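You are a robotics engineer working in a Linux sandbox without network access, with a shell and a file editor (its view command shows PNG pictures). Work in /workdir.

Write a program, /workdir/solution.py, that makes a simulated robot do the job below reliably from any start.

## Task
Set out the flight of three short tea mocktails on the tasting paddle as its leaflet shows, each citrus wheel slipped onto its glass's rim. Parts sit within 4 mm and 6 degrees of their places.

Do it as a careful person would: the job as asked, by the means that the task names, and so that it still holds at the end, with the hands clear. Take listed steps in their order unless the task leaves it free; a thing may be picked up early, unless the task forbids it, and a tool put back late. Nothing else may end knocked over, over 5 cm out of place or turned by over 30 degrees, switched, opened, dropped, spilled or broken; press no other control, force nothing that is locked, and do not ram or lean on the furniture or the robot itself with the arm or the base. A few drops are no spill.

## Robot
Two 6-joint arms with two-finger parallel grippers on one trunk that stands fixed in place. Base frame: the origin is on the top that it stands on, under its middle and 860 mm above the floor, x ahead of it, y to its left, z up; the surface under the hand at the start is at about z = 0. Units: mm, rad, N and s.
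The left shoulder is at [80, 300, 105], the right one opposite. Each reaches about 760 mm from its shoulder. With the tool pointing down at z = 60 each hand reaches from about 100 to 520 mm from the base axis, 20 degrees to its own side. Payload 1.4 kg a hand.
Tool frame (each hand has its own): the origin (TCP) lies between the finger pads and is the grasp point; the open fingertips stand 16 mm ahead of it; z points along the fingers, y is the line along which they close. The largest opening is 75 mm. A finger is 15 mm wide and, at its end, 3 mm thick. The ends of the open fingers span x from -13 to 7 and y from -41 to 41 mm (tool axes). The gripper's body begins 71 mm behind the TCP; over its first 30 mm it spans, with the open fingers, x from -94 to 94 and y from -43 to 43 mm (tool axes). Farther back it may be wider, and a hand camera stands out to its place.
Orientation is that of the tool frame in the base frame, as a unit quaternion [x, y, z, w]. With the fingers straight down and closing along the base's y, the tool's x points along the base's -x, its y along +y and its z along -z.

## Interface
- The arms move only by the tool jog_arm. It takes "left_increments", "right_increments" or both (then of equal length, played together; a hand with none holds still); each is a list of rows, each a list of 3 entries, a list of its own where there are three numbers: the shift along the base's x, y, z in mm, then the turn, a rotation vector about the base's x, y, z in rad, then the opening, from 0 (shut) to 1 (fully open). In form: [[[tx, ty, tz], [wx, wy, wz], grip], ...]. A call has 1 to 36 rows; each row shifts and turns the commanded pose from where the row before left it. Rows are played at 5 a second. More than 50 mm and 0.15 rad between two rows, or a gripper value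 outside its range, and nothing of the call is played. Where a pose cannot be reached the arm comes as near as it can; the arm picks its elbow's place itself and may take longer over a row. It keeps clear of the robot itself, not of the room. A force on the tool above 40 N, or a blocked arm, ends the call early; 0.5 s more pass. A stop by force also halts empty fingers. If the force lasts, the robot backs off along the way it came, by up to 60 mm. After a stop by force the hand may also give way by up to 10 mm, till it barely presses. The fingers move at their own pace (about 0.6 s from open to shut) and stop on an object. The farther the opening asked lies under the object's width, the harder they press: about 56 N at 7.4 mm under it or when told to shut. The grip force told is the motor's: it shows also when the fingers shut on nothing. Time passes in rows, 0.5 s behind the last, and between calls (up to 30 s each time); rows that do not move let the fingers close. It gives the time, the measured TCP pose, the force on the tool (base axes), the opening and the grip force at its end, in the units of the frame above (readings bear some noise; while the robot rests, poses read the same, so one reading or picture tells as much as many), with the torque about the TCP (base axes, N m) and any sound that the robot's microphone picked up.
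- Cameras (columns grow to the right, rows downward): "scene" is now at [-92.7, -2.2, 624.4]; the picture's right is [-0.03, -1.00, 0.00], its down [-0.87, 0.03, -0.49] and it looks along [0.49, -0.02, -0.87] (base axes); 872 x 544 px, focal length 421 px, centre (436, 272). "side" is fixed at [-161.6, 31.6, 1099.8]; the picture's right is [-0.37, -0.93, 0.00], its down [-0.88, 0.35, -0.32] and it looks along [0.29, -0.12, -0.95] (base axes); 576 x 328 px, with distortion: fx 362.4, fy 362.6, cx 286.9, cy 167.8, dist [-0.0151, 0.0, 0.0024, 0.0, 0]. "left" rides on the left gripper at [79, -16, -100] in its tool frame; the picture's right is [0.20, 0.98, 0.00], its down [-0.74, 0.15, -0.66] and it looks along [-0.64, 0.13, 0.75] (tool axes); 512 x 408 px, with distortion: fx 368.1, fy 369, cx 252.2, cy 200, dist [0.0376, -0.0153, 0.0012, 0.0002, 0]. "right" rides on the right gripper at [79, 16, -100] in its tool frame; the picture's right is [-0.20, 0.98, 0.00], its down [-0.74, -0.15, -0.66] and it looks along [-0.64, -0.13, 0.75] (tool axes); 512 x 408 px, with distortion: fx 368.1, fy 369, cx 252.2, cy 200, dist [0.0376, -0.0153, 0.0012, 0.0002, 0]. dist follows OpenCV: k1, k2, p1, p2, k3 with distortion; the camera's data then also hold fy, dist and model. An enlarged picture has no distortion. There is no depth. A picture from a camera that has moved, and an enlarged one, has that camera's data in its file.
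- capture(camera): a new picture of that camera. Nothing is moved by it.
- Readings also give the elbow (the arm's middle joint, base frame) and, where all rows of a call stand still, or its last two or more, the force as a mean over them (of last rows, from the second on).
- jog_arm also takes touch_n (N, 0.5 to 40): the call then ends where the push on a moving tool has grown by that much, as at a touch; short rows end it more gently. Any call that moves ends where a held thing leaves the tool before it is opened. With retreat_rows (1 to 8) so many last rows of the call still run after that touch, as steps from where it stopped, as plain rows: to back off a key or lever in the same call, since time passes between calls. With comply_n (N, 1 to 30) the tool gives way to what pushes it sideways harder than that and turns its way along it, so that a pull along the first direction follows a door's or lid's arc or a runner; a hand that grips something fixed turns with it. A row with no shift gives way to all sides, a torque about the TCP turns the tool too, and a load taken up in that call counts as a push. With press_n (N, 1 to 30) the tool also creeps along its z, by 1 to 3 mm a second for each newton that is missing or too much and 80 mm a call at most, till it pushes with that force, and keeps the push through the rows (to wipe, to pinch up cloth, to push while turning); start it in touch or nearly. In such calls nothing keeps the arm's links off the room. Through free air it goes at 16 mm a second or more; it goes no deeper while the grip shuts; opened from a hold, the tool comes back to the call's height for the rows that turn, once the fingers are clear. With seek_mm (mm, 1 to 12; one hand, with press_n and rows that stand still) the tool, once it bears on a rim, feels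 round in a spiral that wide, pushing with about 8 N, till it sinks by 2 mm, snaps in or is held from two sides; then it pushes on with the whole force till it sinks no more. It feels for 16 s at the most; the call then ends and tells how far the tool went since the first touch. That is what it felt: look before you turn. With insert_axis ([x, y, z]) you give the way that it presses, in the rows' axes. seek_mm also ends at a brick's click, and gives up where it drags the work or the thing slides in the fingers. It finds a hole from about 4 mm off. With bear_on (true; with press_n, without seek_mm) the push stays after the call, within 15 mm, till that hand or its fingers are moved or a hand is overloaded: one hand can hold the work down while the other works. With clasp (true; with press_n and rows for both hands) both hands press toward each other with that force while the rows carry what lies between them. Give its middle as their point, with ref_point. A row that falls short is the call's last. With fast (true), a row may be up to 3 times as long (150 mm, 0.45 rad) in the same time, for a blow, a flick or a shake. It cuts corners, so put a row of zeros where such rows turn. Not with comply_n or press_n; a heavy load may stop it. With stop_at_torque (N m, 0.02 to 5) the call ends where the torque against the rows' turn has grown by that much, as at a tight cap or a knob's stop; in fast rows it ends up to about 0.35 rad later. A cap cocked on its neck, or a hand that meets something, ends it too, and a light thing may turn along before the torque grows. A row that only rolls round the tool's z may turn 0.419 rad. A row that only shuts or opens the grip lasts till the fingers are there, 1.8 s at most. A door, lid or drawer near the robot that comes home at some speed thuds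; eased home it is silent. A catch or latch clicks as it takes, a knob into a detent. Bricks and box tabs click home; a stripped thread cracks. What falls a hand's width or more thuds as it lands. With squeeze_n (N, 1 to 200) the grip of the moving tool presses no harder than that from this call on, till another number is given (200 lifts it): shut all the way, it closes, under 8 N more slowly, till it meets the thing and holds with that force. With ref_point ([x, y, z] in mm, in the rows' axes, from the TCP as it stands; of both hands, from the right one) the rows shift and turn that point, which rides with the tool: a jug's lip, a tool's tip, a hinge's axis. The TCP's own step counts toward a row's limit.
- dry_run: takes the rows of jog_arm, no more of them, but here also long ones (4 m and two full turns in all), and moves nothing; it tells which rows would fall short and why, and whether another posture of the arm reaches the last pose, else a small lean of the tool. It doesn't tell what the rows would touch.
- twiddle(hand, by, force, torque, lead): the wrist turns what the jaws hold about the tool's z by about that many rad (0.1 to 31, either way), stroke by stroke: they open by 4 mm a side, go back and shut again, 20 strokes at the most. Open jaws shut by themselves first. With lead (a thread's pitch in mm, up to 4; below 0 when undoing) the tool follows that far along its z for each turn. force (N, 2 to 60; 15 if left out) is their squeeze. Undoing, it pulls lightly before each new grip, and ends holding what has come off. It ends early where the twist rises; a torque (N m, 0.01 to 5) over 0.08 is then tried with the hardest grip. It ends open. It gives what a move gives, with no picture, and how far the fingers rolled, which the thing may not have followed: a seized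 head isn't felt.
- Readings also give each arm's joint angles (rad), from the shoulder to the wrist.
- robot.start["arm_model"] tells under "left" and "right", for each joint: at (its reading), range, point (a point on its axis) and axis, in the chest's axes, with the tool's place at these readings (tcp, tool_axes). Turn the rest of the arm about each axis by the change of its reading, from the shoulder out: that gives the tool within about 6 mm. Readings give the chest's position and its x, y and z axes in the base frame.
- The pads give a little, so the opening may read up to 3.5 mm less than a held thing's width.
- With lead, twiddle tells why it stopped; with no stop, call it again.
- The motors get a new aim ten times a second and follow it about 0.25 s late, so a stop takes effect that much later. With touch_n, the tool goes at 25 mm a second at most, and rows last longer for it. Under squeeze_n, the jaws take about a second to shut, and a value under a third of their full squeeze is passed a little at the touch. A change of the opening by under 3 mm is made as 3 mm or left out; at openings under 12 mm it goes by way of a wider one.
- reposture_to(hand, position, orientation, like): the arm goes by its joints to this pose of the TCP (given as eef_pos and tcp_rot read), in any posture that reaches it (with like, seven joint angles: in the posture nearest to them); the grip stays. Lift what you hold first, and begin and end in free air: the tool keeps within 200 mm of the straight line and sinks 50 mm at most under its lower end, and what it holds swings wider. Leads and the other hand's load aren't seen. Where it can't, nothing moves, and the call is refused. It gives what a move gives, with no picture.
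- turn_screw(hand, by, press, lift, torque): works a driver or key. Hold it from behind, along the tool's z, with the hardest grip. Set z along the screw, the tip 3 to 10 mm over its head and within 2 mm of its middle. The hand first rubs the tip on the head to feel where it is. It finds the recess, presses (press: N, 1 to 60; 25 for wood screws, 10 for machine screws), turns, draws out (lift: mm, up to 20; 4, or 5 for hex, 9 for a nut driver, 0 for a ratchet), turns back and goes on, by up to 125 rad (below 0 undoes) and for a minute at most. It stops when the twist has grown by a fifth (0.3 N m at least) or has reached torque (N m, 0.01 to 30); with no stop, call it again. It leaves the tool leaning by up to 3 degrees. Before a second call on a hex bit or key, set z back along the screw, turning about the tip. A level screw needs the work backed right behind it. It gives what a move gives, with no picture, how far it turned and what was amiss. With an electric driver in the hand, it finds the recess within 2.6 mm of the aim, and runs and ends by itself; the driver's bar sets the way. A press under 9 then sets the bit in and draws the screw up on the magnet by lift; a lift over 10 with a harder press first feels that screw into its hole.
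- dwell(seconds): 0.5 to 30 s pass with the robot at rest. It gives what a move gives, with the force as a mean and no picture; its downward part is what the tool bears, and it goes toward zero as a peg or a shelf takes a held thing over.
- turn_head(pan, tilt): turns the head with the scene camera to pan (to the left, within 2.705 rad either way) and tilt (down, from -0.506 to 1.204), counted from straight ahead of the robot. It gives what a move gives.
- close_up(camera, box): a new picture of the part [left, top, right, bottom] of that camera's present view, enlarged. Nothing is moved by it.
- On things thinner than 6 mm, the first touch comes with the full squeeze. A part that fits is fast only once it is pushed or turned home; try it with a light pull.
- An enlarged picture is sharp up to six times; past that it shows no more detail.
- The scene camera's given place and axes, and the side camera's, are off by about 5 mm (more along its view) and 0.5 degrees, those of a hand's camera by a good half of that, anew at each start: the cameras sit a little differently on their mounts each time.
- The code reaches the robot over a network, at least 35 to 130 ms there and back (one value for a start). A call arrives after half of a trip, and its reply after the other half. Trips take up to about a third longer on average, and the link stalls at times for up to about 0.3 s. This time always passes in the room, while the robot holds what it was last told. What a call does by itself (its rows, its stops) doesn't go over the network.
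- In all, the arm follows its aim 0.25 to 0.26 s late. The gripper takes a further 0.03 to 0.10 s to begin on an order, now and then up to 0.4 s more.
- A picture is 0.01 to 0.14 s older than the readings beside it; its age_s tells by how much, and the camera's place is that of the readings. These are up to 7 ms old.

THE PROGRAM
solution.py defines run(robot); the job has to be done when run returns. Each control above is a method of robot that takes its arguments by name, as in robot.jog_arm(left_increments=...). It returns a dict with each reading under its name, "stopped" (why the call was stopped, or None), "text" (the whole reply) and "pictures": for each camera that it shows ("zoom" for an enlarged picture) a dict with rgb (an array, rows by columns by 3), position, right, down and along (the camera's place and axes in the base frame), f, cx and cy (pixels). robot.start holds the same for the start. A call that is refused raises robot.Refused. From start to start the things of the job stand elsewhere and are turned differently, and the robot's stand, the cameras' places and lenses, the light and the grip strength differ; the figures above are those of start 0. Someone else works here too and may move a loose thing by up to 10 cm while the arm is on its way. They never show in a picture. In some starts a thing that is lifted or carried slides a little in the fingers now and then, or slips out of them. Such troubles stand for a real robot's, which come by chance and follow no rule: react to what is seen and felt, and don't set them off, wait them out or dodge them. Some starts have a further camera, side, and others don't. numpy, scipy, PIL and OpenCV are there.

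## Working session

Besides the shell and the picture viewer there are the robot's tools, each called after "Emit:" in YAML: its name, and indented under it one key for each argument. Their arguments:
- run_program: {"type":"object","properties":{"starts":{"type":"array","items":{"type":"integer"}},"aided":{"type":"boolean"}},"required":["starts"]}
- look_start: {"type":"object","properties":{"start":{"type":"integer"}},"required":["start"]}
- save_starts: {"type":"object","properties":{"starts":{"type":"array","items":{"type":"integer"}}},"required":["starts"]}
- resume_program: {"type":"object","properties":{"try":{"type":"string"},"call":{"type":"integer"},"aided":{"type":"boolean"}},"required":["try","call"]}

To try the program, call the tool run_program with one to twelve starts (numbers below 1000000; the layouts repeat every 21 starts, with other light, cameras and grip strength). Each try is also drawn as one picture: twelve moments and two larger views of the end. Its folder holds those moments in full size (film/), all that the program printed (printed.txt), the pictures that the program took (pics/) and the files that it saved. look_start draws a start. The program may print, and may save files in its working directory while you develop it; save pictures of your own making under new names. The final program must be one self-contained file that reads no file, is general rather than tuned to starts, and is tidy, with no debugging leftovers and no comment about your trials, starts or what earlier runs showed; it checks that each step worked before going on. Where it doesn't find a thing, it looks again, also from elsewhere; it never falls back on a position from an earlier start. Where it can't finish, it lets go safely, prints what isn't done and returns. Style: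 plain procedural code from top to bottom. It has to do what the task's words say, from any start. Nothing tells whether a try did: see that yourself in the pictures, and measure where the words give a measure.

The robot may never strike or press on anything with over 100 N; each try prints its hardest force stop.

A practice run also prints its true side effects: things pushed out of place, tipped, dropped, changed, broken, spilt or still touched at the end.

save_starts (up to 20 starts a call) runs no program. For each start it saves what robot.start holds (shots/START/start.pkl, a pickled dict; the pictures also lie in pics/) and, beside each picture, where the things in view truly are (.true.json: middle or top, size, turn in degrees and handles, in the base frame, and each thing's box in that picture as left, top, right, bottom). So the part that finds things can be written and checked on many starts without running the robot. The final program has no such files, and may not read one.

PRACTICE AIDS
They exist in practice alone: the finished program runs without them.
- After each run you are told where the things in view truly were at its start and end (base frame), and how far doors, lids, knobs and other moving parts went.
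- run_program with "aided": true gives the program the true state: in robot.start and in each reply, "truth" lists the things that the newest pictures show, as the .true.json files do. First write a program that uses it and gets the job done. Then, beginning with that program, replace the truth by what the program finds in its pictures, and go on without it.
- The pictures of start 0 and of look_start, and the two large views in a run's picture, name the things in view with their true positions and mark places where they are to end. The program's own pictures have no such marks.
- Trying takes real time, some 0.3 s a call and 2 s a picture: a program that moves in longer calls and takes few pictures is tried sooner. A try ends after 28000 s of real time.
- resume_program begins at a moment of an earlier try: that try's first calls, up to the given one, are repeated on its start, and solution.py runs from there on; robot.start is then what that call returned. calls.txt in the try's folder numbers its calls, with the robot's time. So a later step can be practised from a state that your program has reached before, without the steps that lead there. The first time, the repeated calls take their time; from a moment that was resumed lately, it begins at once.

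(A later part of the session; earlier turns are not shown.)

```bash
cd /workdir; cat dev/p1_base.py dev/p2_shapes.py
```

```text
"""Sets out the flight of three tea mocktails on the tasting paddle, in the leaflet's order.

The outline of every part is known. Outlines are fitted to enlarged pictures, and each fit
updates one common estimate of where the parts, the cameras and the soft arms truly are.
Each part is taken with a grasp that keeps clear of its neighbours, lined up over its place
by sight, lowered, let go and looked at again. Units are mm, rad and N.
"""
from types import SimpleNamespace as Record

import cv2
import numpy as np
from numpy.linalg import inv, norm
from scipy.spatial import ConvexHull
from scipy.spatial.transform import Rotation

DEG = np.pi / 180
UP = np.array([0.0, 0.0, 1.0])
SIDE = {"left": 1, "right": -1}


class Trouble(Exception):
    """A step did not go as it should."""


# ---------------------------------------------------------------- frames

def frame(shift=(0, 0, 0), turn=(0, 0, 0)):
    pose = np.eye(4)
    pose[:3, :3] = cv2.Rodrigues(np.array(turn, float))[0]
    pose[:3, 3] = shift
    return pose


def nudge(six):
    return frame(six[:3], six[3:])


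def turn_of(pose):
    return Rotation.from_matrix(pose[:3, :3]).as_rotvec()


def six_of(pose):
    return np.r_[pose[:3, 3], turn_of(pose)]


def carried(pose, points):
    return np.asarray(points, float) @ pose[:3, :3].T + pose[:3, 3]


def unit(vectors):
    return vectors / (norm(vectors, axis=-1, keepdims=True) + 1e-9)


def lean_of(pose):
    return np.arccos(np.clip(pose[2, 2], -1, 1))


def yaw_of(pose):
    return np.arctan2(pose[1, 0], pose[0, 0])


def hand_turn(heading, tilt):
    """Fingers down, leaning forward by tilt, with the hand's camera looking along heading."""
    return frame(turn=heading * UP) @ frame(turn=(0, np.pi - tilt, 0))


# ---------------------------------------------------------------- the arms

# Joints: swing, shoulder, elbow, wrist pitch, wrist yaw, roll.
LINKS = np.array([264.0, 252.3, 73.7])
ELBOW_BEND = 0.2401
SHOULDER = np.array([20.0, 0.0, 105.0])
WRIST_TO_TCP = np.array([44.3, 0.0, 166.6])
JOINT_LOW = np.array([-2.5, -1.53, 0.04, -1.535, -1.53, -2.06])
JOINT_HIGH = np.array([2.5, 2.05, 3.05, 1.535, 1.53, 2.06])
FEET = {hand: frame((60, 300 * side, 0)) for hand, side in SIDE.items()}


def arm_points(foot, joints):
    """The shoulder, the elbow and the two joints of the wrist, of an arm whose foot has this pose."""
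    pitch = np.cumsum(joints[1:4]) - [0, ELBOW_BEND, 0]
    steps = LINKS[:, None] * np.array([np.sin(pitch), np.zeros(3), np.cos(pitch)]).T
    return carried(foot @ frame(turn=joints[0] * UP), np.cumsum(np.vstack([SHOULDER, steps]), 0))


def forward(foot, joints):
    pose = (foot @ frame(turn=joints[0] * UP) @ frame(turn=(0, joints[1:4].sum(), 0))
            @ frame(turn=(joints[4], 0, 0)) @ frame(turn=joints[5] * UP))
    pose[:3, 3] = arm_points(foot, joints)[3] + pose[:3, :3] @ WRIST_TO_TCP
    return pose


def inverse(foot, tool):
    """The joint angles for a pose of the tool; not numbers where the arm is too short."""
    tool = inv(foot) @ tool
    wrist = carried(tool, -WRIST_TO_TCP)
    swing = np.arctan2(wrist[1], wrist[0])
    rest = frame(turn=-swing * UP) @ tool
    pitch = np.arctan2(rest[0, 2], rest[2, 2]) % (2 * np.pi)
    out = np.hypot(wrist[0], wrist[1]) - SHOULDER[0] - LINKS[2] * np.sin(pitch)
    rise = wrist[2] - SHOULDER[2] - LINKS[2] * np.cos(pitch)
    cosine = (out ** 2 + rise ** 2 - LINKS[0] ** 2 - LINKS[1] ** 2) / (2 * LINKS[0] * LINKS[1])
    bend = np.arccos(cosine) if abs(cosine) < 0.97 else np.nan
    shoulder = np.arctan2(out, rise) - np.arctan2(LINKS[1] * np.sin(bend), LINKS[0] + LINKS[1] * np.cos(bend))
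    elbow = bend + ELBOW_BEND
    return np.array([swing, shoulder, elbow, pitch - shoulder - elbow,
                     -np.arcsin(np.clip(rest[1, 2], -1, 1)), np.arctan2(rest[1, 0], rest[1, 1])])


def joint_room(joints):
    """How far the nearest joint is from its limit; negative where the pose is out of reach."""
    return -1.0 if np.isnan(joints).any() else np.minimum(joints - JOINT_LOW, JOINT_HIGH - joints).min()


# ---------------------------------------------------------------- solids

def solid(corners):
    """A convex body: its bounding planes, points spread over its skin, and a sphere around it."""
    corners = np.array(corners, float)
    hull, middle = ConvexHull(corners), (corners.min(0) + corners.max(0)) / 2
    radius = norm(corners - middle, axis=1).max()
    spacing, points = max(4.0, radius / 6), []
    for a, b, c in corners[hull.simplices]:
        count = int(max(norm(a - b), norm(b - c), norm(c - a)) / spacing) + 1
        i, j = np.array([(i, j) for i in range(count + 1) for j in range(count + 1 - i)]).T / count
        points.append(a + np.outer(i, b - a) + np.outer(j, c - a))
    points = np.vstack(points)
    skin = np.vstack([corners, points[np.unique(np.round(points / spacing), axis=0, return_index=True)[1]]])
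    return Record(planes=np.unique(hull.equations.round(4), axis=0), skin=skin, middle=middle, radius=radius)


def box(xs, ys, zs):
    return solid([(x, y, z) for x in xs for y in ys for z in zs])


def ring(radius, z, count):
    angles = (np.arange(count) + 0.5) * 2 * np.pi / count
    return np.c_[radius * np.cos(angles), radius * np.sin(angles), np.full(count, float(z))]


def drum(profile, pose=np.eye(4)):
    return solid(carried(pose, np.vstack([ring(radius, z, 16) for radius, z in profile])))


def staves(low, high, wall, count=12):
    """A hollow cone between two rings, each given by its outer radius and its height."""
    rings = np.array([ring(radius - inward, z, count) for radius, z in (low, high) for inward in (-0.5, wall - 0.5)])
    return [solid(np.vstack([rings[:, k - 1], rings[:, k]])) for k in range(count)]


# ---------------------------------------------------------------- outlines
# An outline is an array of rows: a point on an edge and the edge's direction, in the part's
# own frame. What is seen depends on the eye, which is given in the same frame.

def line(start, end, spacing=4.0):
    start, end = np.array(start, float), np.array(end, float)
    count = max(1, round(norm(end - start) / spacing))
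    points = start + np.outer((np.arange(count) + 0.5) / count, end - start)
    return np.c_[points, np.tile(unit(end - start), (count, 1))]


def circle(radius, z, count=32, centre=(0, 0)):
    points = ring(radius, z, count)
    return np.c_[points + [*centre, 0], unit(np.cross(UP, points))]


def near_arc(radius, z, eye, count=32):
    edge = circle(radius, z, count)
    return edge[((eye - edge[:, :3])[:, :2] * edge[:, :2]).sum(1) > 0]


def flanks(profile, eye, spacing=4.0):
    """The two side contours of a body of revolution."""
    rows = [np.zeros((0, 6))]
    distance, bearing = np.hypot(eye[0], eye[1]), np.arctan2(eye[1], eye[0])
    for (r0, z0), (r1, z1) in zip(profile, profile[1:]):
        cosine = (r0 + (r1 - r0) / (z1 - z0) * (eye[2] - z0)) / distance
        if abs(cosine) < 0.9:
            for angle in bearing + np.arccos(cosine) * np.array([-1, 1]):
                out = np.array([np.cos(angle), np.sin(angle), 0])
                rows.append(line(r0 * out + z0 * UP, r1 * out + z1 * UP, spacing))
    return np.vstack(rows)


def seen_in_hollow(edge, eye, within_mouth):
    """The rows of an edge below the paddle's top that are seen through the hollow's mouth."""
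    points = edge[:, :3]
    share = (PADDLE_TOP - points[:, 2]) / (eye[2] - points[:, 2])
    return edge[within_mouth(points + share[:, None] * (eye - points))]


# The paddle's frame: x toward the handle, y toward the flasks' wells, z up from the table.
PADDLE_TOP = 18.0
CHAMFER = 1.5
COLUMNS = (-100.0, 0.0, 100.0)
FLASK_WELL = Record(y=48.7, radius=19.6, floor=8.0)
GLASS_WELL = Record(y=-17.7, radius=20.6, floor=10.0)
SLOT = Record(y=-63.9, half_length=28.8, half_width=1.3, floor=6.0)


def paddle_outline(eye):
    top, low = PADDLE_TOP, PADDLE_TOP - CHAMFER
    corners = [(-155, -78, top), (155, -78, top), (155, 78, top), (-155, 78, top)]
    rows = [line(corners[k - 1], corners[k], 10) for k in range(4)]
    for x in COLUMNS:
        for well in (FLASK_WELL, GLASS_WELL):
            centre, mouth = (x, well.y), well.radius + CHAMFER
            rows.append(circle(mouth, top, 24, centre))
            rows.append(seen_in_hollow(circle(well.radius, low, 24, centre), eye,
                                       lambda at: norm(at[:, :2] - centre, axis=1) < mouth - 1.2))
        for rim, z in ((CHAMFER, top), (0, low)):
            a, b = SLOT.half_length + rim, SLOT.half_width + rim
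            corners = np.array([(-a, -b, z), (a, -b, z), (a, b, z), (-a, b, z)]) + (x, SLOT.y, 0)
            edge = np.vstack([line(corners[k - 1], corners[k], 7) for k in range(4)])
            half = np.array([SLOT.half_length, SLOT.half_width]) + CHAMFER + (0.1 if rim else -1.0)
            rows.append(seen_in_hollow(edge, eye, lambda at: (abs(at[:, :2] - (x, SLOT.y)) < half).all(1)))
    return np.vstack(rows)


def flask_outline(eye):
    return np.vstack([circle(8.7, 97, 20), flanks([(8.1, 88), (8.7, 97)], eye, 3),
                      near_arc(19.2, 44, eye), near_arc(19.2, 20, eye), near_arc(19, 0, eye),
                      flanks([(19, 0), (19, 52), (9, 70)], eye)])


GLASS_PROFILE = [(20.0, 9.0), (25.5, 16.0), (28.5, 26.0), (27.3, 37.0), (22.7, 58.0), (24.3, 72.0), (29.0, 90.0)]


def glass_outline(eye):
    return np.vstack([circle(28.0, 90, 56), flanks(GLASS_PROFILE, eye), circle(19.0, 12), near_arc(20.0, 0, eye)])


def ball_outline(eye):
    distance = norm(eye)
    across = unit(np.cross(eye, [1, 0.1, 0]))
    axes = np.array([across, np.cross(eye / distance, across), eye / distance])
    edge = circle(15 * np.sqrt(1 - (15 / distance) ** 2), 15 ** 2 / distance, 40)
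    return np.c_[edge[:, :3] @ axes, edge[:, 3:] @ axes]


def wheel_outline(eye):
    """The wheel's faces look along y, and its slit opens downward."""
    face = 3.0 * np.sign(eye[1])
    near, far, pith = [circle(radius, y, 40)[:, [0, 2, 1, 3, 5, 4]] for radius, y in ((21, face), (21, -face), (19, face))]
    far = far[((eye - far[:, :3]) * far[:, :3])[:, [0, 2]].sum(1) > 0]
    rims = np.vstack([near, far] + [pith] * int(abs(unit(eye)[1]) > 0.25))
    slit = [line((1.8 * side, face, 1), (5 * side, face, -20)) for side in (-1, 1)]
    return np.vstack([rims[(rims[:, 2] > 0) | (abs(rims[:, 0]) > 6)]] + slit)


def card_outline(eye):
    """The card's faces look along y; its origin is the middle of its lower edge."""
    face, end = np.sign(eye[1]), 28 * np.sign(eye[0])
    corners = [(-28, face, 0), (28, face, 0), (28, face, 40), (-28, face, 40)]
    rows = [line(corners[k - 1], corners[k], 3) for k in range(4)] + [line((-28, -face, 40), (28, -face, 40), 3)]
    return np.vstack(rows + [line((end, -face, 0), (end, -face, 40), 3)] * int(abs(eye[0]) > 28))


def tray_outline(eye):
    corners = [(-87, -26, 14), (87, -26, 14), (87, 26, 14), (-87, 26, 14)]
    return np.vstack([line(corners[k - 1], corners[k], 6) for k in range(4)])


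def fingers_outline(eye):
    """The contours of the fully open fingertips, from the hand's own camera."""
    near = [(10.2, 49, -30), (9.9, 43.5, -16.8), (9.1, 39.5, 9.7), (5.8, 37.5, 14.9), (-3.8, 37.5, 15), (-16.2, 37.5, 0.5)]
    far = [(7.8, -49, -25.6), (8.6, -43.5, -15.4), (7.5, -39.5, 13), (6.1, -37.5, 14.3), (-4.6, -37.5, 14.1), (-19.8, -37.5, -3.3)]
    contours = np.array([near, far]) * (1, np.sign(eye[1]), 1)
    return np.vstack([line(start, end, 1.5) for contour in contours for start, end in zip(contour, contour[1:])])


# A finger's cross sections, from its tip back: z, least and most x, inner and outer y.
FINGER = np.array([(15.5, -5, 6.5, 0, 2.2), (-15, -33, 7.5, 0, 6.5), (-34, -58, 7.5, 1.5, 16), (-64, -94, 7.5, 3, 27)])


def finger_solid(first, side):
    return solid([(x, side * y, z) for z, x0, x1, y0, y1 in FINGER[first:first + 2] for x in (x0, x1) for y in (y0, y1)])


FINGER_SOLIDS = {side: [finger_solid(first, side) for first in range(3)] for side in (-1, 1)}
HAND_SOLIDS = [box((-94, 7), (-45, 45), (-98, -64)), drum([(32, -190), (32, -98)], frame((-44.3, 0, 0)))]
CAMERA_SOLIDS = {hand: [box((70, 104), sorted((-SIDE[hand], -35 * SIDE[hand])), (-126, -92)),
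                        box((-15, 75), sorted((5 * SIDE[hand], -22 * SIDE[hand])), (-120, -105))] for hand in SIDE}

# For each kind of part: its outline; its solids; how far the outline may be off; the height of
# its origin where it waits; points that show its colour; the turns under which it looks different.
SHAPES = {
    "paddle": Record(outline=paddle_outline, least_support=0.18, slack=0.15, height=0.0, turns=np.arange(0, 360, 4) * DEG, patch=None,
                     solids=[box((-155, 155), (-78, 78), (0, 18)), box((155, 215), (-18, 18), (0, 18))]),
    "flask": Record(outline=flask_outline, least_support=0.25, slack=0.25, height=0.0, turns=[0.0],
                    patch=np.vstack([ring(9, z, 6) for z in (35, 47, 58)]),
                    solids=[drum([(19, 0), (19, 52), (9, 70)]), drum([(9.5, 70), (9.5, 97)])]),
    "glass": Record(outline=glass_outline, least_support=0.25, slack=0.5, height=0.0, turns=[0.0], patch=None,
                    solids=[drum([(20, 0), (28.5, 20), (28.5, 32), (22.7, 58)]), *staves((22.7, 58), (29, 90), 2.2)]),
    "ball": Record(outline=ball_outline, least_support=0.3, slack=0.2, height=15.0, turns=[0.0],
                   patch=np.vstack([ring(9, 0, 8), ring(4, 5, 4)]),
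                   solids=[drum([(6, -14), (13, -8), (15, 0), (13, 8), (6, 14)])]),
    "wheel": Record(outline=wheel_outline, least_support=0.25, slack=0.2, height=27.5, turns=np.arange(0, 180, 10) * DEG,
                    patch=np.array([(20 * np.sin(a), 0, 20 * np.cos(a)) for a in np.linspace(-1.2, 1.2, 9)]),
                    solids=[drum([(21, -3), (21, 3)], frame(turn=(90 * DEG, 0, 0)))]),
    "card": Record(outline=card_outline, least_support=0.22, slack=0.2, height=6.0, turns=np.arange(0, 180, 6) * DEG,
                   patch=np.array([(x, 0, z) for x in (-24, -12, 0, 12, 24) for z in (17, 38)]),
                   solids=[box((-28, 28), (-1, 1), (0, 40))]),
    "tray": Record(outline=tray_outline, least_support=0.25, slack=0.8, height=0.0, turns=np.arange(0, 180, 4) * DEG,
                   patch=np.array([(x, y, 14) for x in (-75, -25, 25, 75) for y in (-20, 20)]),
                   solids=[box((-87, 87), (-26, 26), (0, 14))]),
}
```

```bash
cd /workdir; cat dev/p3_est.py dev/p4_see.py
```

```text
# ---------------------------------------------------------------- the common estimate
# world.x holds small corrections, in named blocks, and world.cov how uncertain they are.

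JOINT_PLAY = np.array([3.0, 3.5, 3.0, 5.0, 6.0, 6.0]) / 1000


def spread(shift, turn):
    """Standard deviations of a pose, from mm and degrees (one value or three for each)."""
    return np.r_[np.broadcast_to(shift, 3), np.broadcast_to(turn, 3) * DEG]


def set_block(world, name, deviations):
    """Starts a block anew: no correction, this uncertainty, and no ties to the others."""
    if name not in world.blocks:
        world.blocks[name] = len(world.x) + np.arange(len(deviations))
        world.x, world.cov = np.pad(world.x, (0, len(deviations))), np.pad(world.cov, (0, len(deviations)))
    block = world.blocks[name]
    world.x[block] = world.cov[block, :] = world.cov[:, block] = 0
    world.cov[block, block] = np.square(deviations)


def loosen(world, name, deviations, about=np.eye(4)):
    """Adds uncertainty to a block; for a pose, along and about the axes of a frame within it."""
    turn, block = about[:3, :3], world.blocks[name]
    effects = np.block([[turn, np.cross(about[:3, 3], turn.T).T], [0 * turn, turn]]) * deviations
    world.cov[np.ix_(block, block)] += effects @ effects.T


def put(world, thing, parent, pose, deviations):
    """Notes that a thing is at this pose in its parent: None (the table), a hand or the paddle."""
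    thing.parent, thing.pose = parent, pose
    set_block(world, thing.name, deviations)


def arm_model(world, hand, x=None):
    """Where an arm's foot truly stands, and what has to be added to its joints' readings."""
    x = world.x if x is None else x
    return Record(hand=hand, foot=FEET[hand] @ nudge(x[world.blocks[hand + " foot"]]),
                  errors=x[world.blocks[hand + " zero"]] + x[world.blocks[hand + " play"]])


def pose_of(world, name, x=None):
    """Where a hand or a thing truly is."""
    x = world.x if x is None else x
    if name is None:
        return np.eye(4)
    if name in SIDE:
        model = arm_model(world, name, x)
        return forward(model.foot, world.arms[name].joints + model.errors)
    thing = world.things[name]
    return pose_of(world, thing.parent, x) @ thing.pose @ nudge(x[world.blocks[name]])


def camera_pose(world, camera, x=None):
    x = world.x if x is None else x
    mount = world.cameras[camera].mount @ nudge(x[world.blocks[camera + " camera"]])
    return pose_of(world, camera if camera in SIDE else None, x) @ mount


def sensitivity(world, relative):
    """A pose that depends on the estimate, and its change (in its own axes) with each entry."""
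    pose = relative(world.x)
    back, slopes = inv(pose), np.zeros((6, len(world.x)))
    for index in range(len(world.x)):
        x = world.x.copy()
        x[index] += 1e-6
        change = (back @ relative(x) - np.eye(4)) / 1e-6
        slopes[:, index] = np.r_[change[:3, 3], change[2, 1], change[0, 2], change[1, 0]]
    return pose, slopes


def update(world, slopes, information, pull):
    """A Kalman step for evidence about slopes @ x, given as information and information @ error."""
    gain = world.cov @ slopes.T @ inv(np.eye(len(pull)) + information @ slopes @ world.cov @ slopes.T)
    world.x += gain @ pull
    world.cov -= gain @ information @ slopes @ world.cov
    world.cov = (world.cov + world.cov.T) / 2


def read_joints(hand, reply):
    """The joint readings in this program's signs, sharpened by the finer reading of the tool's place."""
    swing, shoulder, _, elbow, pitch, yaw, roll = reply[hand + "_joint angles"]
    joints = np.array([-SIDE[hand] * swing, shoulder, elbow, pitch, SIDE[hand] * (np.pi / 2 - yaw), -SIDE[hand] * roll])
    place = forward(FEET[hand], joints)[:3, 3]
    effects = np.array([forward(FEET[hand], joints + step)[:3, 3] - place for step in np.eye(6) / 1000]) * 1000
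    return joints + effects @ np.linalg.solve(effects.T @ effects + 150 ** 2 * np.eye(3), reply[hand + "_eef_pos"] - place)


def note_readings(world, reply):
    for hand, arm in world.arms.items():
        joints = read_joints(hand, reply)
        moved = abs(joints - arm.joints)
        kept = np.exp(-np.maximum(moved - 0.001, 0) / 0.02)
        play = world.blocks[hand + " play"]
        world.x[play] *= kept
        world.cov[play, :] *= kept[:, None]
        world.cov[:, play] *= kept
        loosen(world, hand + " play", JOINT_PLAY * np.sqrt(1 - kept ** 2))
        arm.joints, arm.width = joints, reply[hand + "_width"]


def given_pose(picture):
    pose = np.eye(4)
    pose[:3, :3] = Rotation.from_matrix(np.array([picture[axis] for axis in ("right", "down", "along")]).T).as_matrix()
    pose[:3, 3] = picture["position"]
    return pose


def new_world(robot):
    world = Record(robot=robot, x=np.zeros(0), cov=np.zeros((0, 0)), blocks={}, things={}, arms={}, cameras={},
                   fixtures=list(FIXTURES), random=np.random.default_rng(0))
    for hand in SIDE:
        world.arms[hand] = Record(joints=np.zeros(6), grip=1.0)
        set_block(world, hand + " zero", np.array([1.2, 1.5, 1.5, 2.5, 2.5, 2.5]) * DEG)
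        set_block(world, hand + " play", JOINT_PLAY)
        set_block(world, hand + " foot", spread((9, 9, 3), (0.7, 0.7, 0)))
        set_block(world, hand + " camera", spread(2.7, 0.35))
    set_block(world, "scene camera", spread((4, 4, 9), 0.5))
    note_readings(world, robot.start)
    for camera in ("scene", *SIDE):
        picture = robot.start["pictures"][camera]
        carrier = pose_of(world, camera if camera in SIDE else None)
        world.cameras[camera] = Record(mount=inv(carrier) @ given_pose(picture), f=picture["f"],
                                       centre=np.array([picture["cx"], picture["cy"]]),
                                       size=np.array(picture["rgb"].shape[1::-1]))
    return world


# ---------------------------------------------------------------- what stands where

def hand_bodies(hand, tool, width, with_camera=True):
    bodies = [(tool @ frame((0, side * width / 2, 0)), body) for side in (-1, 1) for body in FINGER_SOLIDS[side]]
    return bodies + [(tool, body) for body in HAND_SOLIDS + CAMERA_SOLIDS[hand] * with_camera]


UPPER_ARM, FOREARM, WRIST = [drum([(radius, -25), (radius, length + 20)]) for radius, length in zip((38, 40, 42), LINKS)]
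ARM_FOOT = drum([(44, 0), (44, 120)])
# The table, the robot's pole with its foot, and the space beyond the work area, where the leaflet leans.
FIXTURES = [(np.eye(4), body) for body in (
    box((-500, 900), (-900, 900), (-50, 0)), drum([(56, 0), (56, 40)]), box((-130, 36), (-36, 36), (0, 600)),
    solid([(x + 0.45 * z, y, z) for x in (500, 900) for y in (-900, 900) for z in (0, 500)]))]


def arm_bodies(foot, joints):
    """The arm's foot and its three links."""
    points = arm_points(foot, joints)
    pitch = np.cumsum(joints[1:4]) - [0, ELBOW_BEND, 0]
    return [(foot, ARM_FOOT)] + [(frame(points[k], joints[0] * UP) @ frame(turn=(0, pitch[k], 0)), body)
                                 for k, body in enumerate((UPPER_ARM, FOREARM, WRIST))]


def robot_bodies(world, hand, with_camera=True):
    model, arm = arm_model(world, hand), world.arms[hand]
    return arm_bodies(model.foot, arm.joints + model.errors) + hand_bodies(hand, pose_of(world, hand), arm.width, with_camera)


def thing_bodies(world, things):
    poses = [pose_of(world, thing.name) for thing in things]
    return [(pose, body) for pose, thing in zip(poses, things) for body in thing.shape.solids + thing.stand]


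def hidden(points, eye, bodies, margin=1.5):
    """Which points have one of the bodies between themselves and the eye."""
    blocked = np.zeros(len(points), bool)
    for pose, body in bodies:
        back = inv(pose)
        at_eye = body.planes[:, :3] @ carried(back, eye) + body.planes[:, 3] - margin
        at_point = carried(back, points) @ body.planes[:, :3].T + body.planes[:, 3] - margin
        crossing = at_eye / (at_eye - at_point + 1e-9)
        enter = np.where(at_point < at_eye, crossing, 0).max(1)
        leave = np.where(at_point > at_eye, crossing, 1).min(1)
        blocked |= np.maximum(enter, 0) < np.minimum(leave, 1)
    return blocked


# ---------------------------------------------------------------- pictures

def project(lens, points):
    """Pixel places of points in a camera's frame; the first pixel's middle is (0.5, 0.5)."""
    return lens.centre + lens.f * points[..., :2] / np.maximum(points[..., 2:], 1.0)


def prepared(camera, shot):
    """A picture with its map of edges: their strength by direction, as cosine and sine of twice the angle."""
    shade = np.log(cv2.GaussianBlur(shot["rgb"].astype(np.float32), (0, 0), 0.9) + 12)
    dx, dy = cv2.Scharr(shade, -1, 1, 0) / 32, cv2.Scharr(shade, -1, 0, 1) / 32
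    tensor = cv2.GaussianBlur(np.dstack([(dx * dx - dy * dy).sum(2), 2 * (dx * dy).sum(2)]), (0, 0), 0.7)
    energy = norm(tensor, axis=2, keepdims=True)
    grain = max(6 * float(np.percentile(energy, 35)), 1e-4)
    return Record(camera=camera, rgb=shot["rgb"], shade=shade, f=shot["f"], centre=np.array([shot["cx"], shot["cy"]]),
                  size=np.array(shade.shape[1::-1]), tensor=tensor / grain, edges={0: tensor / (energy + grain)})


def edge_map(picture, blur):
    """The map of edges, spread out by about so many pixels."""
    level = max(0, round(np.log2(max(blur, 0.1)) + 0.5))
    if level not in picture.edges:
        sigma = 2 ** (level - 0.5)
        picture.edges[level] = cv2.GaussianBlur(picture.edges[0], (0, 0), sigma) * np.float32(np.hypot(1, sigma / 2.5))
    return picture.edges[level]


def sample(image, pixels):
    return cv2.remap(image, (pixels - 0.5).astype(np.float32), None, cv2.INTER_LINEAR)


def take_picture(world, camera, points=None):
    """An enlarged picture that just holds these points, or the camera's whole view."""
    lens = world.cameras[camera]
    middle, half = lens.size / 2, lens.size / 2
    if points is not None:
        pixels = np.clip(project(lens, carried(inv(camera_pose(world, camera)), points)), 0, lens.size)
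        share = np.clip((np.ptp(pixels, axis=0) / lens.size).max() * 1.1, 1 / 5.5, 1)
        half = lens.size * share / 2
        middle = np.clip((pixels.min(0) + pixels.max(0)) / 2, half, lens.size - half)
    reply = world.robot.close_up(camera=camera, box=[int(v) for v in np.r_[middle - half, middle + half]])
    return prepared(camera, reply["pictures"]["zoom"])


# ---------------------------------------------------------------- fitting outlines

def drawn(picture, edge, relative):
    """An outline in a picture: pixels, normals, and how each pixel moves along its normal with the pose."""
    points = carried(relative, edge[:, :3])
    pixels = project(picture, points)
    along = unit(project(picture, points + 0.1 * edge[:, 3:] @ relative[:3, :3].T) - pixels)
    normals = np.c_[along[:, 1], -along[:, 0]]
    depth = np.maximum(points[:, 2:], 1.0)
    push = (picture.f / depth * np.c_[normals, -(normals * points[:, :2]).sum(1, keepdims=True) / depth]) @ relative[:3, :3]
    return pixels, normals, np.c_[push, np.cross(edge[:, :3], push)]


def doubled(normals):
    return np.c_[normals[:, 0] ** 2 - normals[:, 1] ** 2, 2 * normals[:, 0] * normals[:, 1]].astype(np.float32)


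def moved_pixels(picture, points, relative, guesses):
    """Pixels of the points for each of many small changes of the pose."""
    moves = np.stack([np.tile(axis, (len(points), 1)) for axis in np.eye(3)] + [np.cross(axis, points) for axis in np.eye(3)])
    moves = (moves @ relative[:3, :3].T).reshape(6, -1).astype(np.float32)
    moved = (guesses.astype(np.float32) @ moves).reshape(len(guesses), -1, 3) + carried(relative, points).astype(np.float32)
    return project(picture, moved)


def edge_scores(picture, edge, relative, guesses, blur):
    found = sample(edge_map(picture, blur), moved_pixels(picture, edge[:, :3], relative, guesses))
    return found.reshape(len(guesses), -1) @ doubled(drawn(picture, edge, relative)[1]).ravel() / len(edge)


def search_near(world, picture, edge, relative, cov):
    """The change of pose, within its uncertainty, under which the outline lies best on edges."""
    edge = edge[::len(edge) // 200 + 1]
    slopes = drawn(picture, edge, relative)[2]
    stiffness = slopes.T @ slopes / len(edge)
    reach = np.sqrt(np.trace(stiffness @ cov))
    precision = inv(cov)
    guesses = world.random.multivariate_normal(np.zeros(6), 1.5 * cov, 4000, method="cholesky")
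    while True:
        reach /= 2
        scores = edge_scores(picture, edge, relative, guesses, reach / 2)
        scores -= 0.004 * ((guesses @ precision) * guesses).sum(1)
        best = guesses[np.argsort(-scores)[:40]]
        if reach < 0.7:
            return best[0]
        jitter = inv(4 * precision + stiffness * 3 / reach ** 2)
        guesses = np.vstack([best, np.repeat(best, 40, 0)
                             + world.random.multivariate_normal(np.zeros(6), jitter, 1600, method="cholesky")])


def nearest_edges(picture, pixels, normals, reach):
    """For each pixel, the distance along its normal to the best edge nearby, and that edge's strength."""
    steps = np.linspace(-2 * reach, 2 * reach, 25)
    tensor = sample(picture.tensor, pixels[:, None] + steps[:, None] * normals[:, None])
    profile = np.sqrt(np.maximum((tensor * doubled(normals)[:, None]).sum(2), 0))
    peaks = (profile[:, 1:-1] >= profile[:, :-2]) & (profile[:, 1:-1] > profile[:, 2:])
    strength = peaks * profile[:, 1:-1] ** 2 / (profile[:, 1:-1] ** 2 + 2)
    chosen = (strength * np.exp(-0.5 * (steps[1:-1] / reach) ** 2)).argmax(1)
    before, at, after = [profile[np.arange(len(pixels)), chosen + k] for k in range(3)]
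    between = np.clip(0.5 * (before - after) / (before - 2 * at + after - 1e-6), -0.5, 0.5)
    return steps[chosen + 1] + between * (steps[1] - steps[0]), strength[np.arange(len(pixels)), chosen]


def fit_outline(world, picture, outline_for, slack, relative, cov):
    """Fits an outline, starting from its pose in the camera's frame and that pose's uncertainty.

    Gives the change of pose, the evidence for the Kalman step, and the share of the outline that
    lies on edges; or None where too little of it is in view.
    """
    cov = cov + np.diag(spread(0.05, 0.01) ** 2)
    edge = outline_for(relative)
    if len(edge) < 12:
        return None
    change = search_near(world, picture, edge, relative, cov)
    edge = outline_for(relative @ nudge(change))
    if len(edge) < 12:
        return None
    noise = np.hypot(0.7, slack * picture.f / carried(relative, edge[:, :3])[:, 2].mean())
    for reach in noise * np.array([2.0, 1.6, 1.3, 1.2]):
        pixels, normals, slopes = drawn(picture, edge, relative @ nudge(change))
        offsets, strength = nearest_edges(picture, pixels, normals, reach)
        offsets = offsets + slopes @ change
        for _ in range(3):
            weights = strength / (1 + ((offsets - slopes @ change) / noise) ** 2) ** 2
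            scaled = weights / noise ** 2 / np.hypot(1, weights.sum() / 25)
            information, pull = slopes.T @ (slopes * scaled[:, None]), slopes.T @ (scaled * offsets)
            change = np.linalg.solve(information + inv(cov), pull)
    return Record(change=change, information=information, pull=pull, support=weights.mean(), count=len(edge), edge=edge)


def visible_outline(world, picture, thing):
    """A function that gives the part of a thing's outline that is in view and not covered."""
    camera = camera_pose(world, picture.camera)
    bodies = [body for hand in SIDE for body in robot_bodies(world, hand, hand != picture.camera)]
    bodies += [(pose_of(world, thing.name), body) for body in thing.stand]
    for other in world.things.values():
        if other is not thing and (other.kind, thing.kind) != ("glass", "ball"):
            pose = pose_of(world, other.name) @ frame(-3 * UP * (other.kind == "paddle"))
            bodies += [(pose, body) for body in other.shape.solids[:2 - (other.kind == "glass")]]

    def outline_for(relative):
        edge = thing.shape.outline(inv(relative)[:3, 3])
        points = carried(relative, edge[:, :3])
        pixels = project(picture, points)
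        seen = (points[:, 2] > 20) & (pixels > 4).all(1) & (pixels < picture.size - 4).all(1)
        return edge[seen & ~hidden(carried(camera, points), camera[:3, 3], bodies)]
    return outline_for


def observe(world, picture, thing):
    """Fits a thing to a picture and, where the fit is good, takes it into the estimate."""
    relative, slopes = sensitivity(world, lambda x: inv(camera_pose(world, picture.camera, x)) @ pose_of(world, thing.name, x))
    fit = fit_outline(world, picture, visible_outline(world, picture, thing), thing.shape.slack,
                      relative, slopes @ world.cov @ slopes.T)
    if fit is None or fit.support < thing.shape.least_support:
        return False
    update(world, slopes, fit.information, fit.pull)
    return True


def observe_fingers(world, picture):
    """Finds how a hand's camera sits on its mount, from the open fingers in its picture."""
    hand = picture.camera
    relative, slopes = sensitivity(world, lambda x: inv(camera_pose(world, hand, x)) @ pose_of(world, hand, x))
    fit = fit_outline(world, picture, lambda pose: fingers_outline(inv(pose)[:3, 3]), 0.15,
                      relative, slopes @ world.cov @ slopes.T)
    if fit.support < 0.45:
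        return False
    update(world, slopes, fit.information, fit.pull)
    return True


def look(world, camera, things, around=None):
    """Takes a picture of these points, fits the things to it, and gives those that were seen."""
    picture = take_picture(world, camera, around)
    return [thing.name for thing in things if observe(world, picture, thing)]


def extent(world, thing, margin):
    """Points that span a thing and a margin around it."""
    points = carried(pose_of(world, thing.name), np.vstack([body.skin for body in thing.shape.solids]))
    low, high = points.min(0) - (margin, margin, 0), points.max(0) + (margin, margin, margin / 3)
    return np.array([(x, y, z) for x in (low[0], high[0]) for y in (low[1], high[1]) for z in (low[2], high[2])])
```

```bash
cd /workdir; cat dev/p5_move.py dev/p6_find.py
```

```text
# ---------------------------------------------------------------- moving

FULL_OPENING = 75.0


def jog(world, hand, steps, rests=0, **options):
    """Plays steps of six numbers, then rests for some rows."""
    steps, grip = list(steps) + [np.zeros(6)] * rests, world.arms[hand].grip
    for first in range(0, len(steps), 36):
        rows = [[step[:3].tolist(), step[3:].tolist(), grip] for step in steps[first:first + 36]]
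        reply = world.robot.jog_arm(**{hand + "_increments": rows}, **options)
        note_readings(world, reply)
        if reply["stopped"]:
            raise Trouble(f"the {hand} arm was stopped: {reply['stopped']}")


def open_to(world, hand, width):
    world.arms[hand].grip = width / FULL_OPENING
    jog(world, hand, [], 3)


def shut(world, hand, squeeze):
    world.arms[hand].grip = 0.0
    jog(world, hand, [], 6, squeeze_n=squeeze)


def steps_between(poses):
    return np.array([np.r_[b[:3, 3] - a[:3, 3], turn_of(b @ inv(a))] for a, b in zip(poses, poses[1:])])


def joints_for(model, tool):
    """The joint readings at which the tool truly has this pose."""
    return inverse(model.foot, tool) - model.errors


def tool_at(model, joints):
    return forward(model.foot, joints + model.errors)


def follow(world, hand, path, pace):
    """Moves through these joint readings, at about pace mm a row."""
    path = [world.arms[hand].joints] + path
    aims = path[:1]
    for start, end in zip(path, path[1:]):
        steps = steps_between([forward(FEET[hand], joints) for joints in np.linspace(start, end, 9)])
        count = int(8 * max(norm(steps[:, :3], axis=1).max(), 250 * norm(steps[:, 3:], axis=1).max()) / pace) + 1
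        aims += list(np.linspace(start, end, count + 1)[1:])
    jog(world, hand, steps_between([forward(FEET[hand], aim) for aim in aims]), 1)


def glide(world, hand, goal, point, way, stride, tolerance=None, turning=False):
    """Moves a point that rides with the tool along a way, to where it is with the tool at goal.

    The joints jump where they turn back but run true while they keep going, so the move is made
    in short strides that each take out a share of the drift. It ends early where it is blocked.
    Gives how far the point still is from its place, along the way and aside of it.
    """
    target, asked, first = carried(goal, point), 0.0, None
    for _ in range(40):
        tool = pose_of(world, hand)
        at = carried(tool, point)
        ahead = (target - at) @ way
        aside = target - at - ahead * way
        first = ahead if first is None else first
        if ahead < 0.8 and (tolerance is None or norm(aside) < tolerance) or asked - (first - ahead) > 7:
            break
        advance = np.clip(ahead, 0, stride / (1 + norm(aside) / 3))
        turn = turn_of(goal @ inv(tool))
        turn = 0.4 * turn * (turning and norm(turn) > 0.8 * DEG) / max(1, norm(turn) / 0.1)
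        moved = frame(at + advance * way + 0.6 * aside / max(1, norm(aside) / 8), turn) @ frame(-at) @ tool
        step = steps_between([joints_pose(world, hand, pose) for pose in (tool, moved)])
        jog(world, hand, step)
        asked += advance
    return ahead, norm(aside)


def joints_pose(world, hand, tool):
    """The pose that the robot reads where the tool truly has this one."""
    joints = joints_for(arm_model(world, hand), tool)
    if np.isnan(joints).any():
        raise Trouble(f"the {hand} arm is too short")
    return forward(FEET[hand], joints)


# ---------------------------------------------------------------- keeping clear

def packed(bodies):
    return Record(planes=[(body.planes @ inv(pose)).T for pose, body in bodies],
                  middles=np.array([carried(pose, body.middle) for pose, body in bodies]),
                  radii=np.array([body.radius for _, body in bodies]))


def surroundings(world, hand, without=None):
    """An arm's model, with all that it has to keep clear of while the other arm is parked."""
    things = [thing for thing in world.things.values() if thing is not without and thing.parent != hand]
    bodies = thing_bodies(world, things) + world.fixtures + [(foot, ARM_FOOT) for name, foot in FEET.items() if name != hand]
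    if without is not None:
        bodies += [(pose_of(world, without.name), body) for body in without.stand]
    model = arm_model(world, hand)
    model.room = packed(bodies)
    return model


def gaps(movers, room, most=30.0):
    """For each body in the room, how near the movers come to it."""
    found = np.full(len(room.radii), most)
    for pose, mover in movers:
        middle, points = carried(pose, mover.middle), carried(pose, mover.skin)
        for index in np.flatnonzero(norm(room.middles - middle, axis=1) - room.radii - mover.radius < found):
            planes = room.planes[index]
            if (middle @ planes[:3] + planes[3]).max() - mover.radius < found[index]:
                found[index] = min(found[index], (points @ planes[:3] + planes[3]).max(1).min())
    return found


def arm_gaps(model, joints, width, load=()):
    """The gaps around an arm, its hand and its load; the load is given in the tool's frame."""
    tool, links = tool_at(model, joints), arm_bodies(model.foot, joints + model.errors)
    movers = hand_bodies(model.hand, tool, width) + [(tool @ pose, body) for pose, body in load]
    return np.r_[gaps(movers + links[2:], model.room), gaps(movers, packed(links[:2]))]


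def pose_cost(model, joints, width, load):
    """How tight and how awkward a posture is; infinite where it touches something."""
    found = arm_gaps(model, joints, width, load)
    if found.min() < 0.5:
        return np.inf
    slant = np.arccos(-tool_at(model, joints)[2, 2]) - 10 * DEG
    return (3 * np.exp(-found[found < 30] / 4).sum() + np.exp(-joint_room(joints) / 0.05)
            + 0.1 * np.square(joints[4:]).sum() + 1.2 * slant ** 2)


def raised(model, joints, height, inward=0.0, tilt=0.0):
    """Joint readings with the tool moved to a height and toward the arm's foot, leaning forward as it must."""
    tool, out = tool_at(model, joints), np.array([np.cos(joints[0]), np.sin(joints[0]), 0])
    place = np.r_[tool[:2, 3] - inward * out[:2], max(height, tool[2, 3])]
    for more in np.arange(0, 70, 5) * DEG:
        found = joints_for(model, frame(place, (tilt + more) * np.cross(out, UP)) @ frame(turn=turn_of(tool)))
        if joint_room(found) > 0.03:
            return found
    return joints


def shortfall(model, path, width, load, limit):
    """By how much a path comes nearer to things than it should; more room is asked away from its ends."""
    ends = [(tool_at(model, joints)[:3, 3], arm_gaps(model, joints, width, load).min()) for joints in (path[0], path[-1])]
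    worst = 0.0
    for start, end in zip(path, path[1:]):
        for joints in np.linspace(start, end, int(abs(end - start) @ (25, 25, 20, 12, 10, 6)) + 2)[1:]:
            place = tool_at(model, joints)[:3, 3]
            wanted = min([24.0] + [gap - 1.5 + 0.12 * norm(place - at) for at, gap in ends])
            worst = max(worst, wanted - arm_gaps(model, joints, width, load).min())
            if worst >= limit:
                return worst
    return worst


def travel(world, hand, goal):
    """Takes the arm to these joint readings, up and over all that stands on the table."""
    start, model, width = world.arms[hand].joints, surroundings(world, hand), world.arms[hand].width
    held = [thing for thing in world.things.values() if thing.parent == hand]
    load = [(inv(pose_of(world, hand)) @ pose, body) for pose, body in thing_bodies(world, held)]
    best, least = None, 8.0
    for attempt in range(300):
        height = (0, 140, 170, 200, 230, 260)[attempt] if attempt < 6 else world.random.uniform(120, 300)
        sides = []
        for joints in (start, goal):
            inward, tilt, early = (0, 0, 0) if attempt < 6 else world.random.uniform((-40, -0.2, 0), (100, 0.4, 1))
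            halfway = (tool_at(model, joints)[2, 3] + height) / 2
            sides.append([joints, raised(model, joints, halfway, early * inward, early * tilt),
                          raised(model, joints, height, inward, tilt)])
        path = sides[0] + sides[1][::-1]
        short = shortfall(model, path, width, load, least)
        if short < least:
            best, least = path, short
        if least <= attempt / 40:
            break
    if best is None:
        raise Trouble(f"no clear way for the {hand} arm")
    follow(world, hand, best[1:], 18.0 if held else 28.0)


def parked(hand, swing=125 * DEG):
    """Joint readings with the hand drawn in and raised, swung to the arm's own side."""
    return np.r_[swing * SIDE[hand], inverse(np.eye(4), frame((260, 0, 230)) @ hand_turn(0, 25 * DEG))[1:]]


def park(world, hand):
    if abs(world.arms[hand].joints - parked(hand)).max() > 0.2:
        travel(world, hand, parked(hand))


# ---------------------------------------------------------------- finding things

STANDS = {"card": [box((-40, 40), (-16, 16), (-6, 11))],
          "wheel": [box((-1.5, 1.5), (-29, 29), (-27.5, 2)), box((-28, 28), (-29, 29), (-27.5, -23.5))]}


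def survey(world):
    world.robot.turn_head(pan=0.0, tilt=1.07)
    for hand in SIDE:
        follow(world, hand, [parked(hand, 0), parked(hand)], 28.0)
    reply = world.robot.capture(camera="scene")
    world.cameras["scene"].mount = given_pose(reply["pictures"]["scene"])
    truth_things(world, reply["truth"])
    for low, high in ((-580, -150), (-215, 215), (150, 580)):
        points = [(x, y, z) for x in (10, 490) for y in (low, high) for z in (0, 60)]
        picture = take_picture(world, "scene", points)
        for thing in world.things.values():
            observe(world, picture, thing)
```

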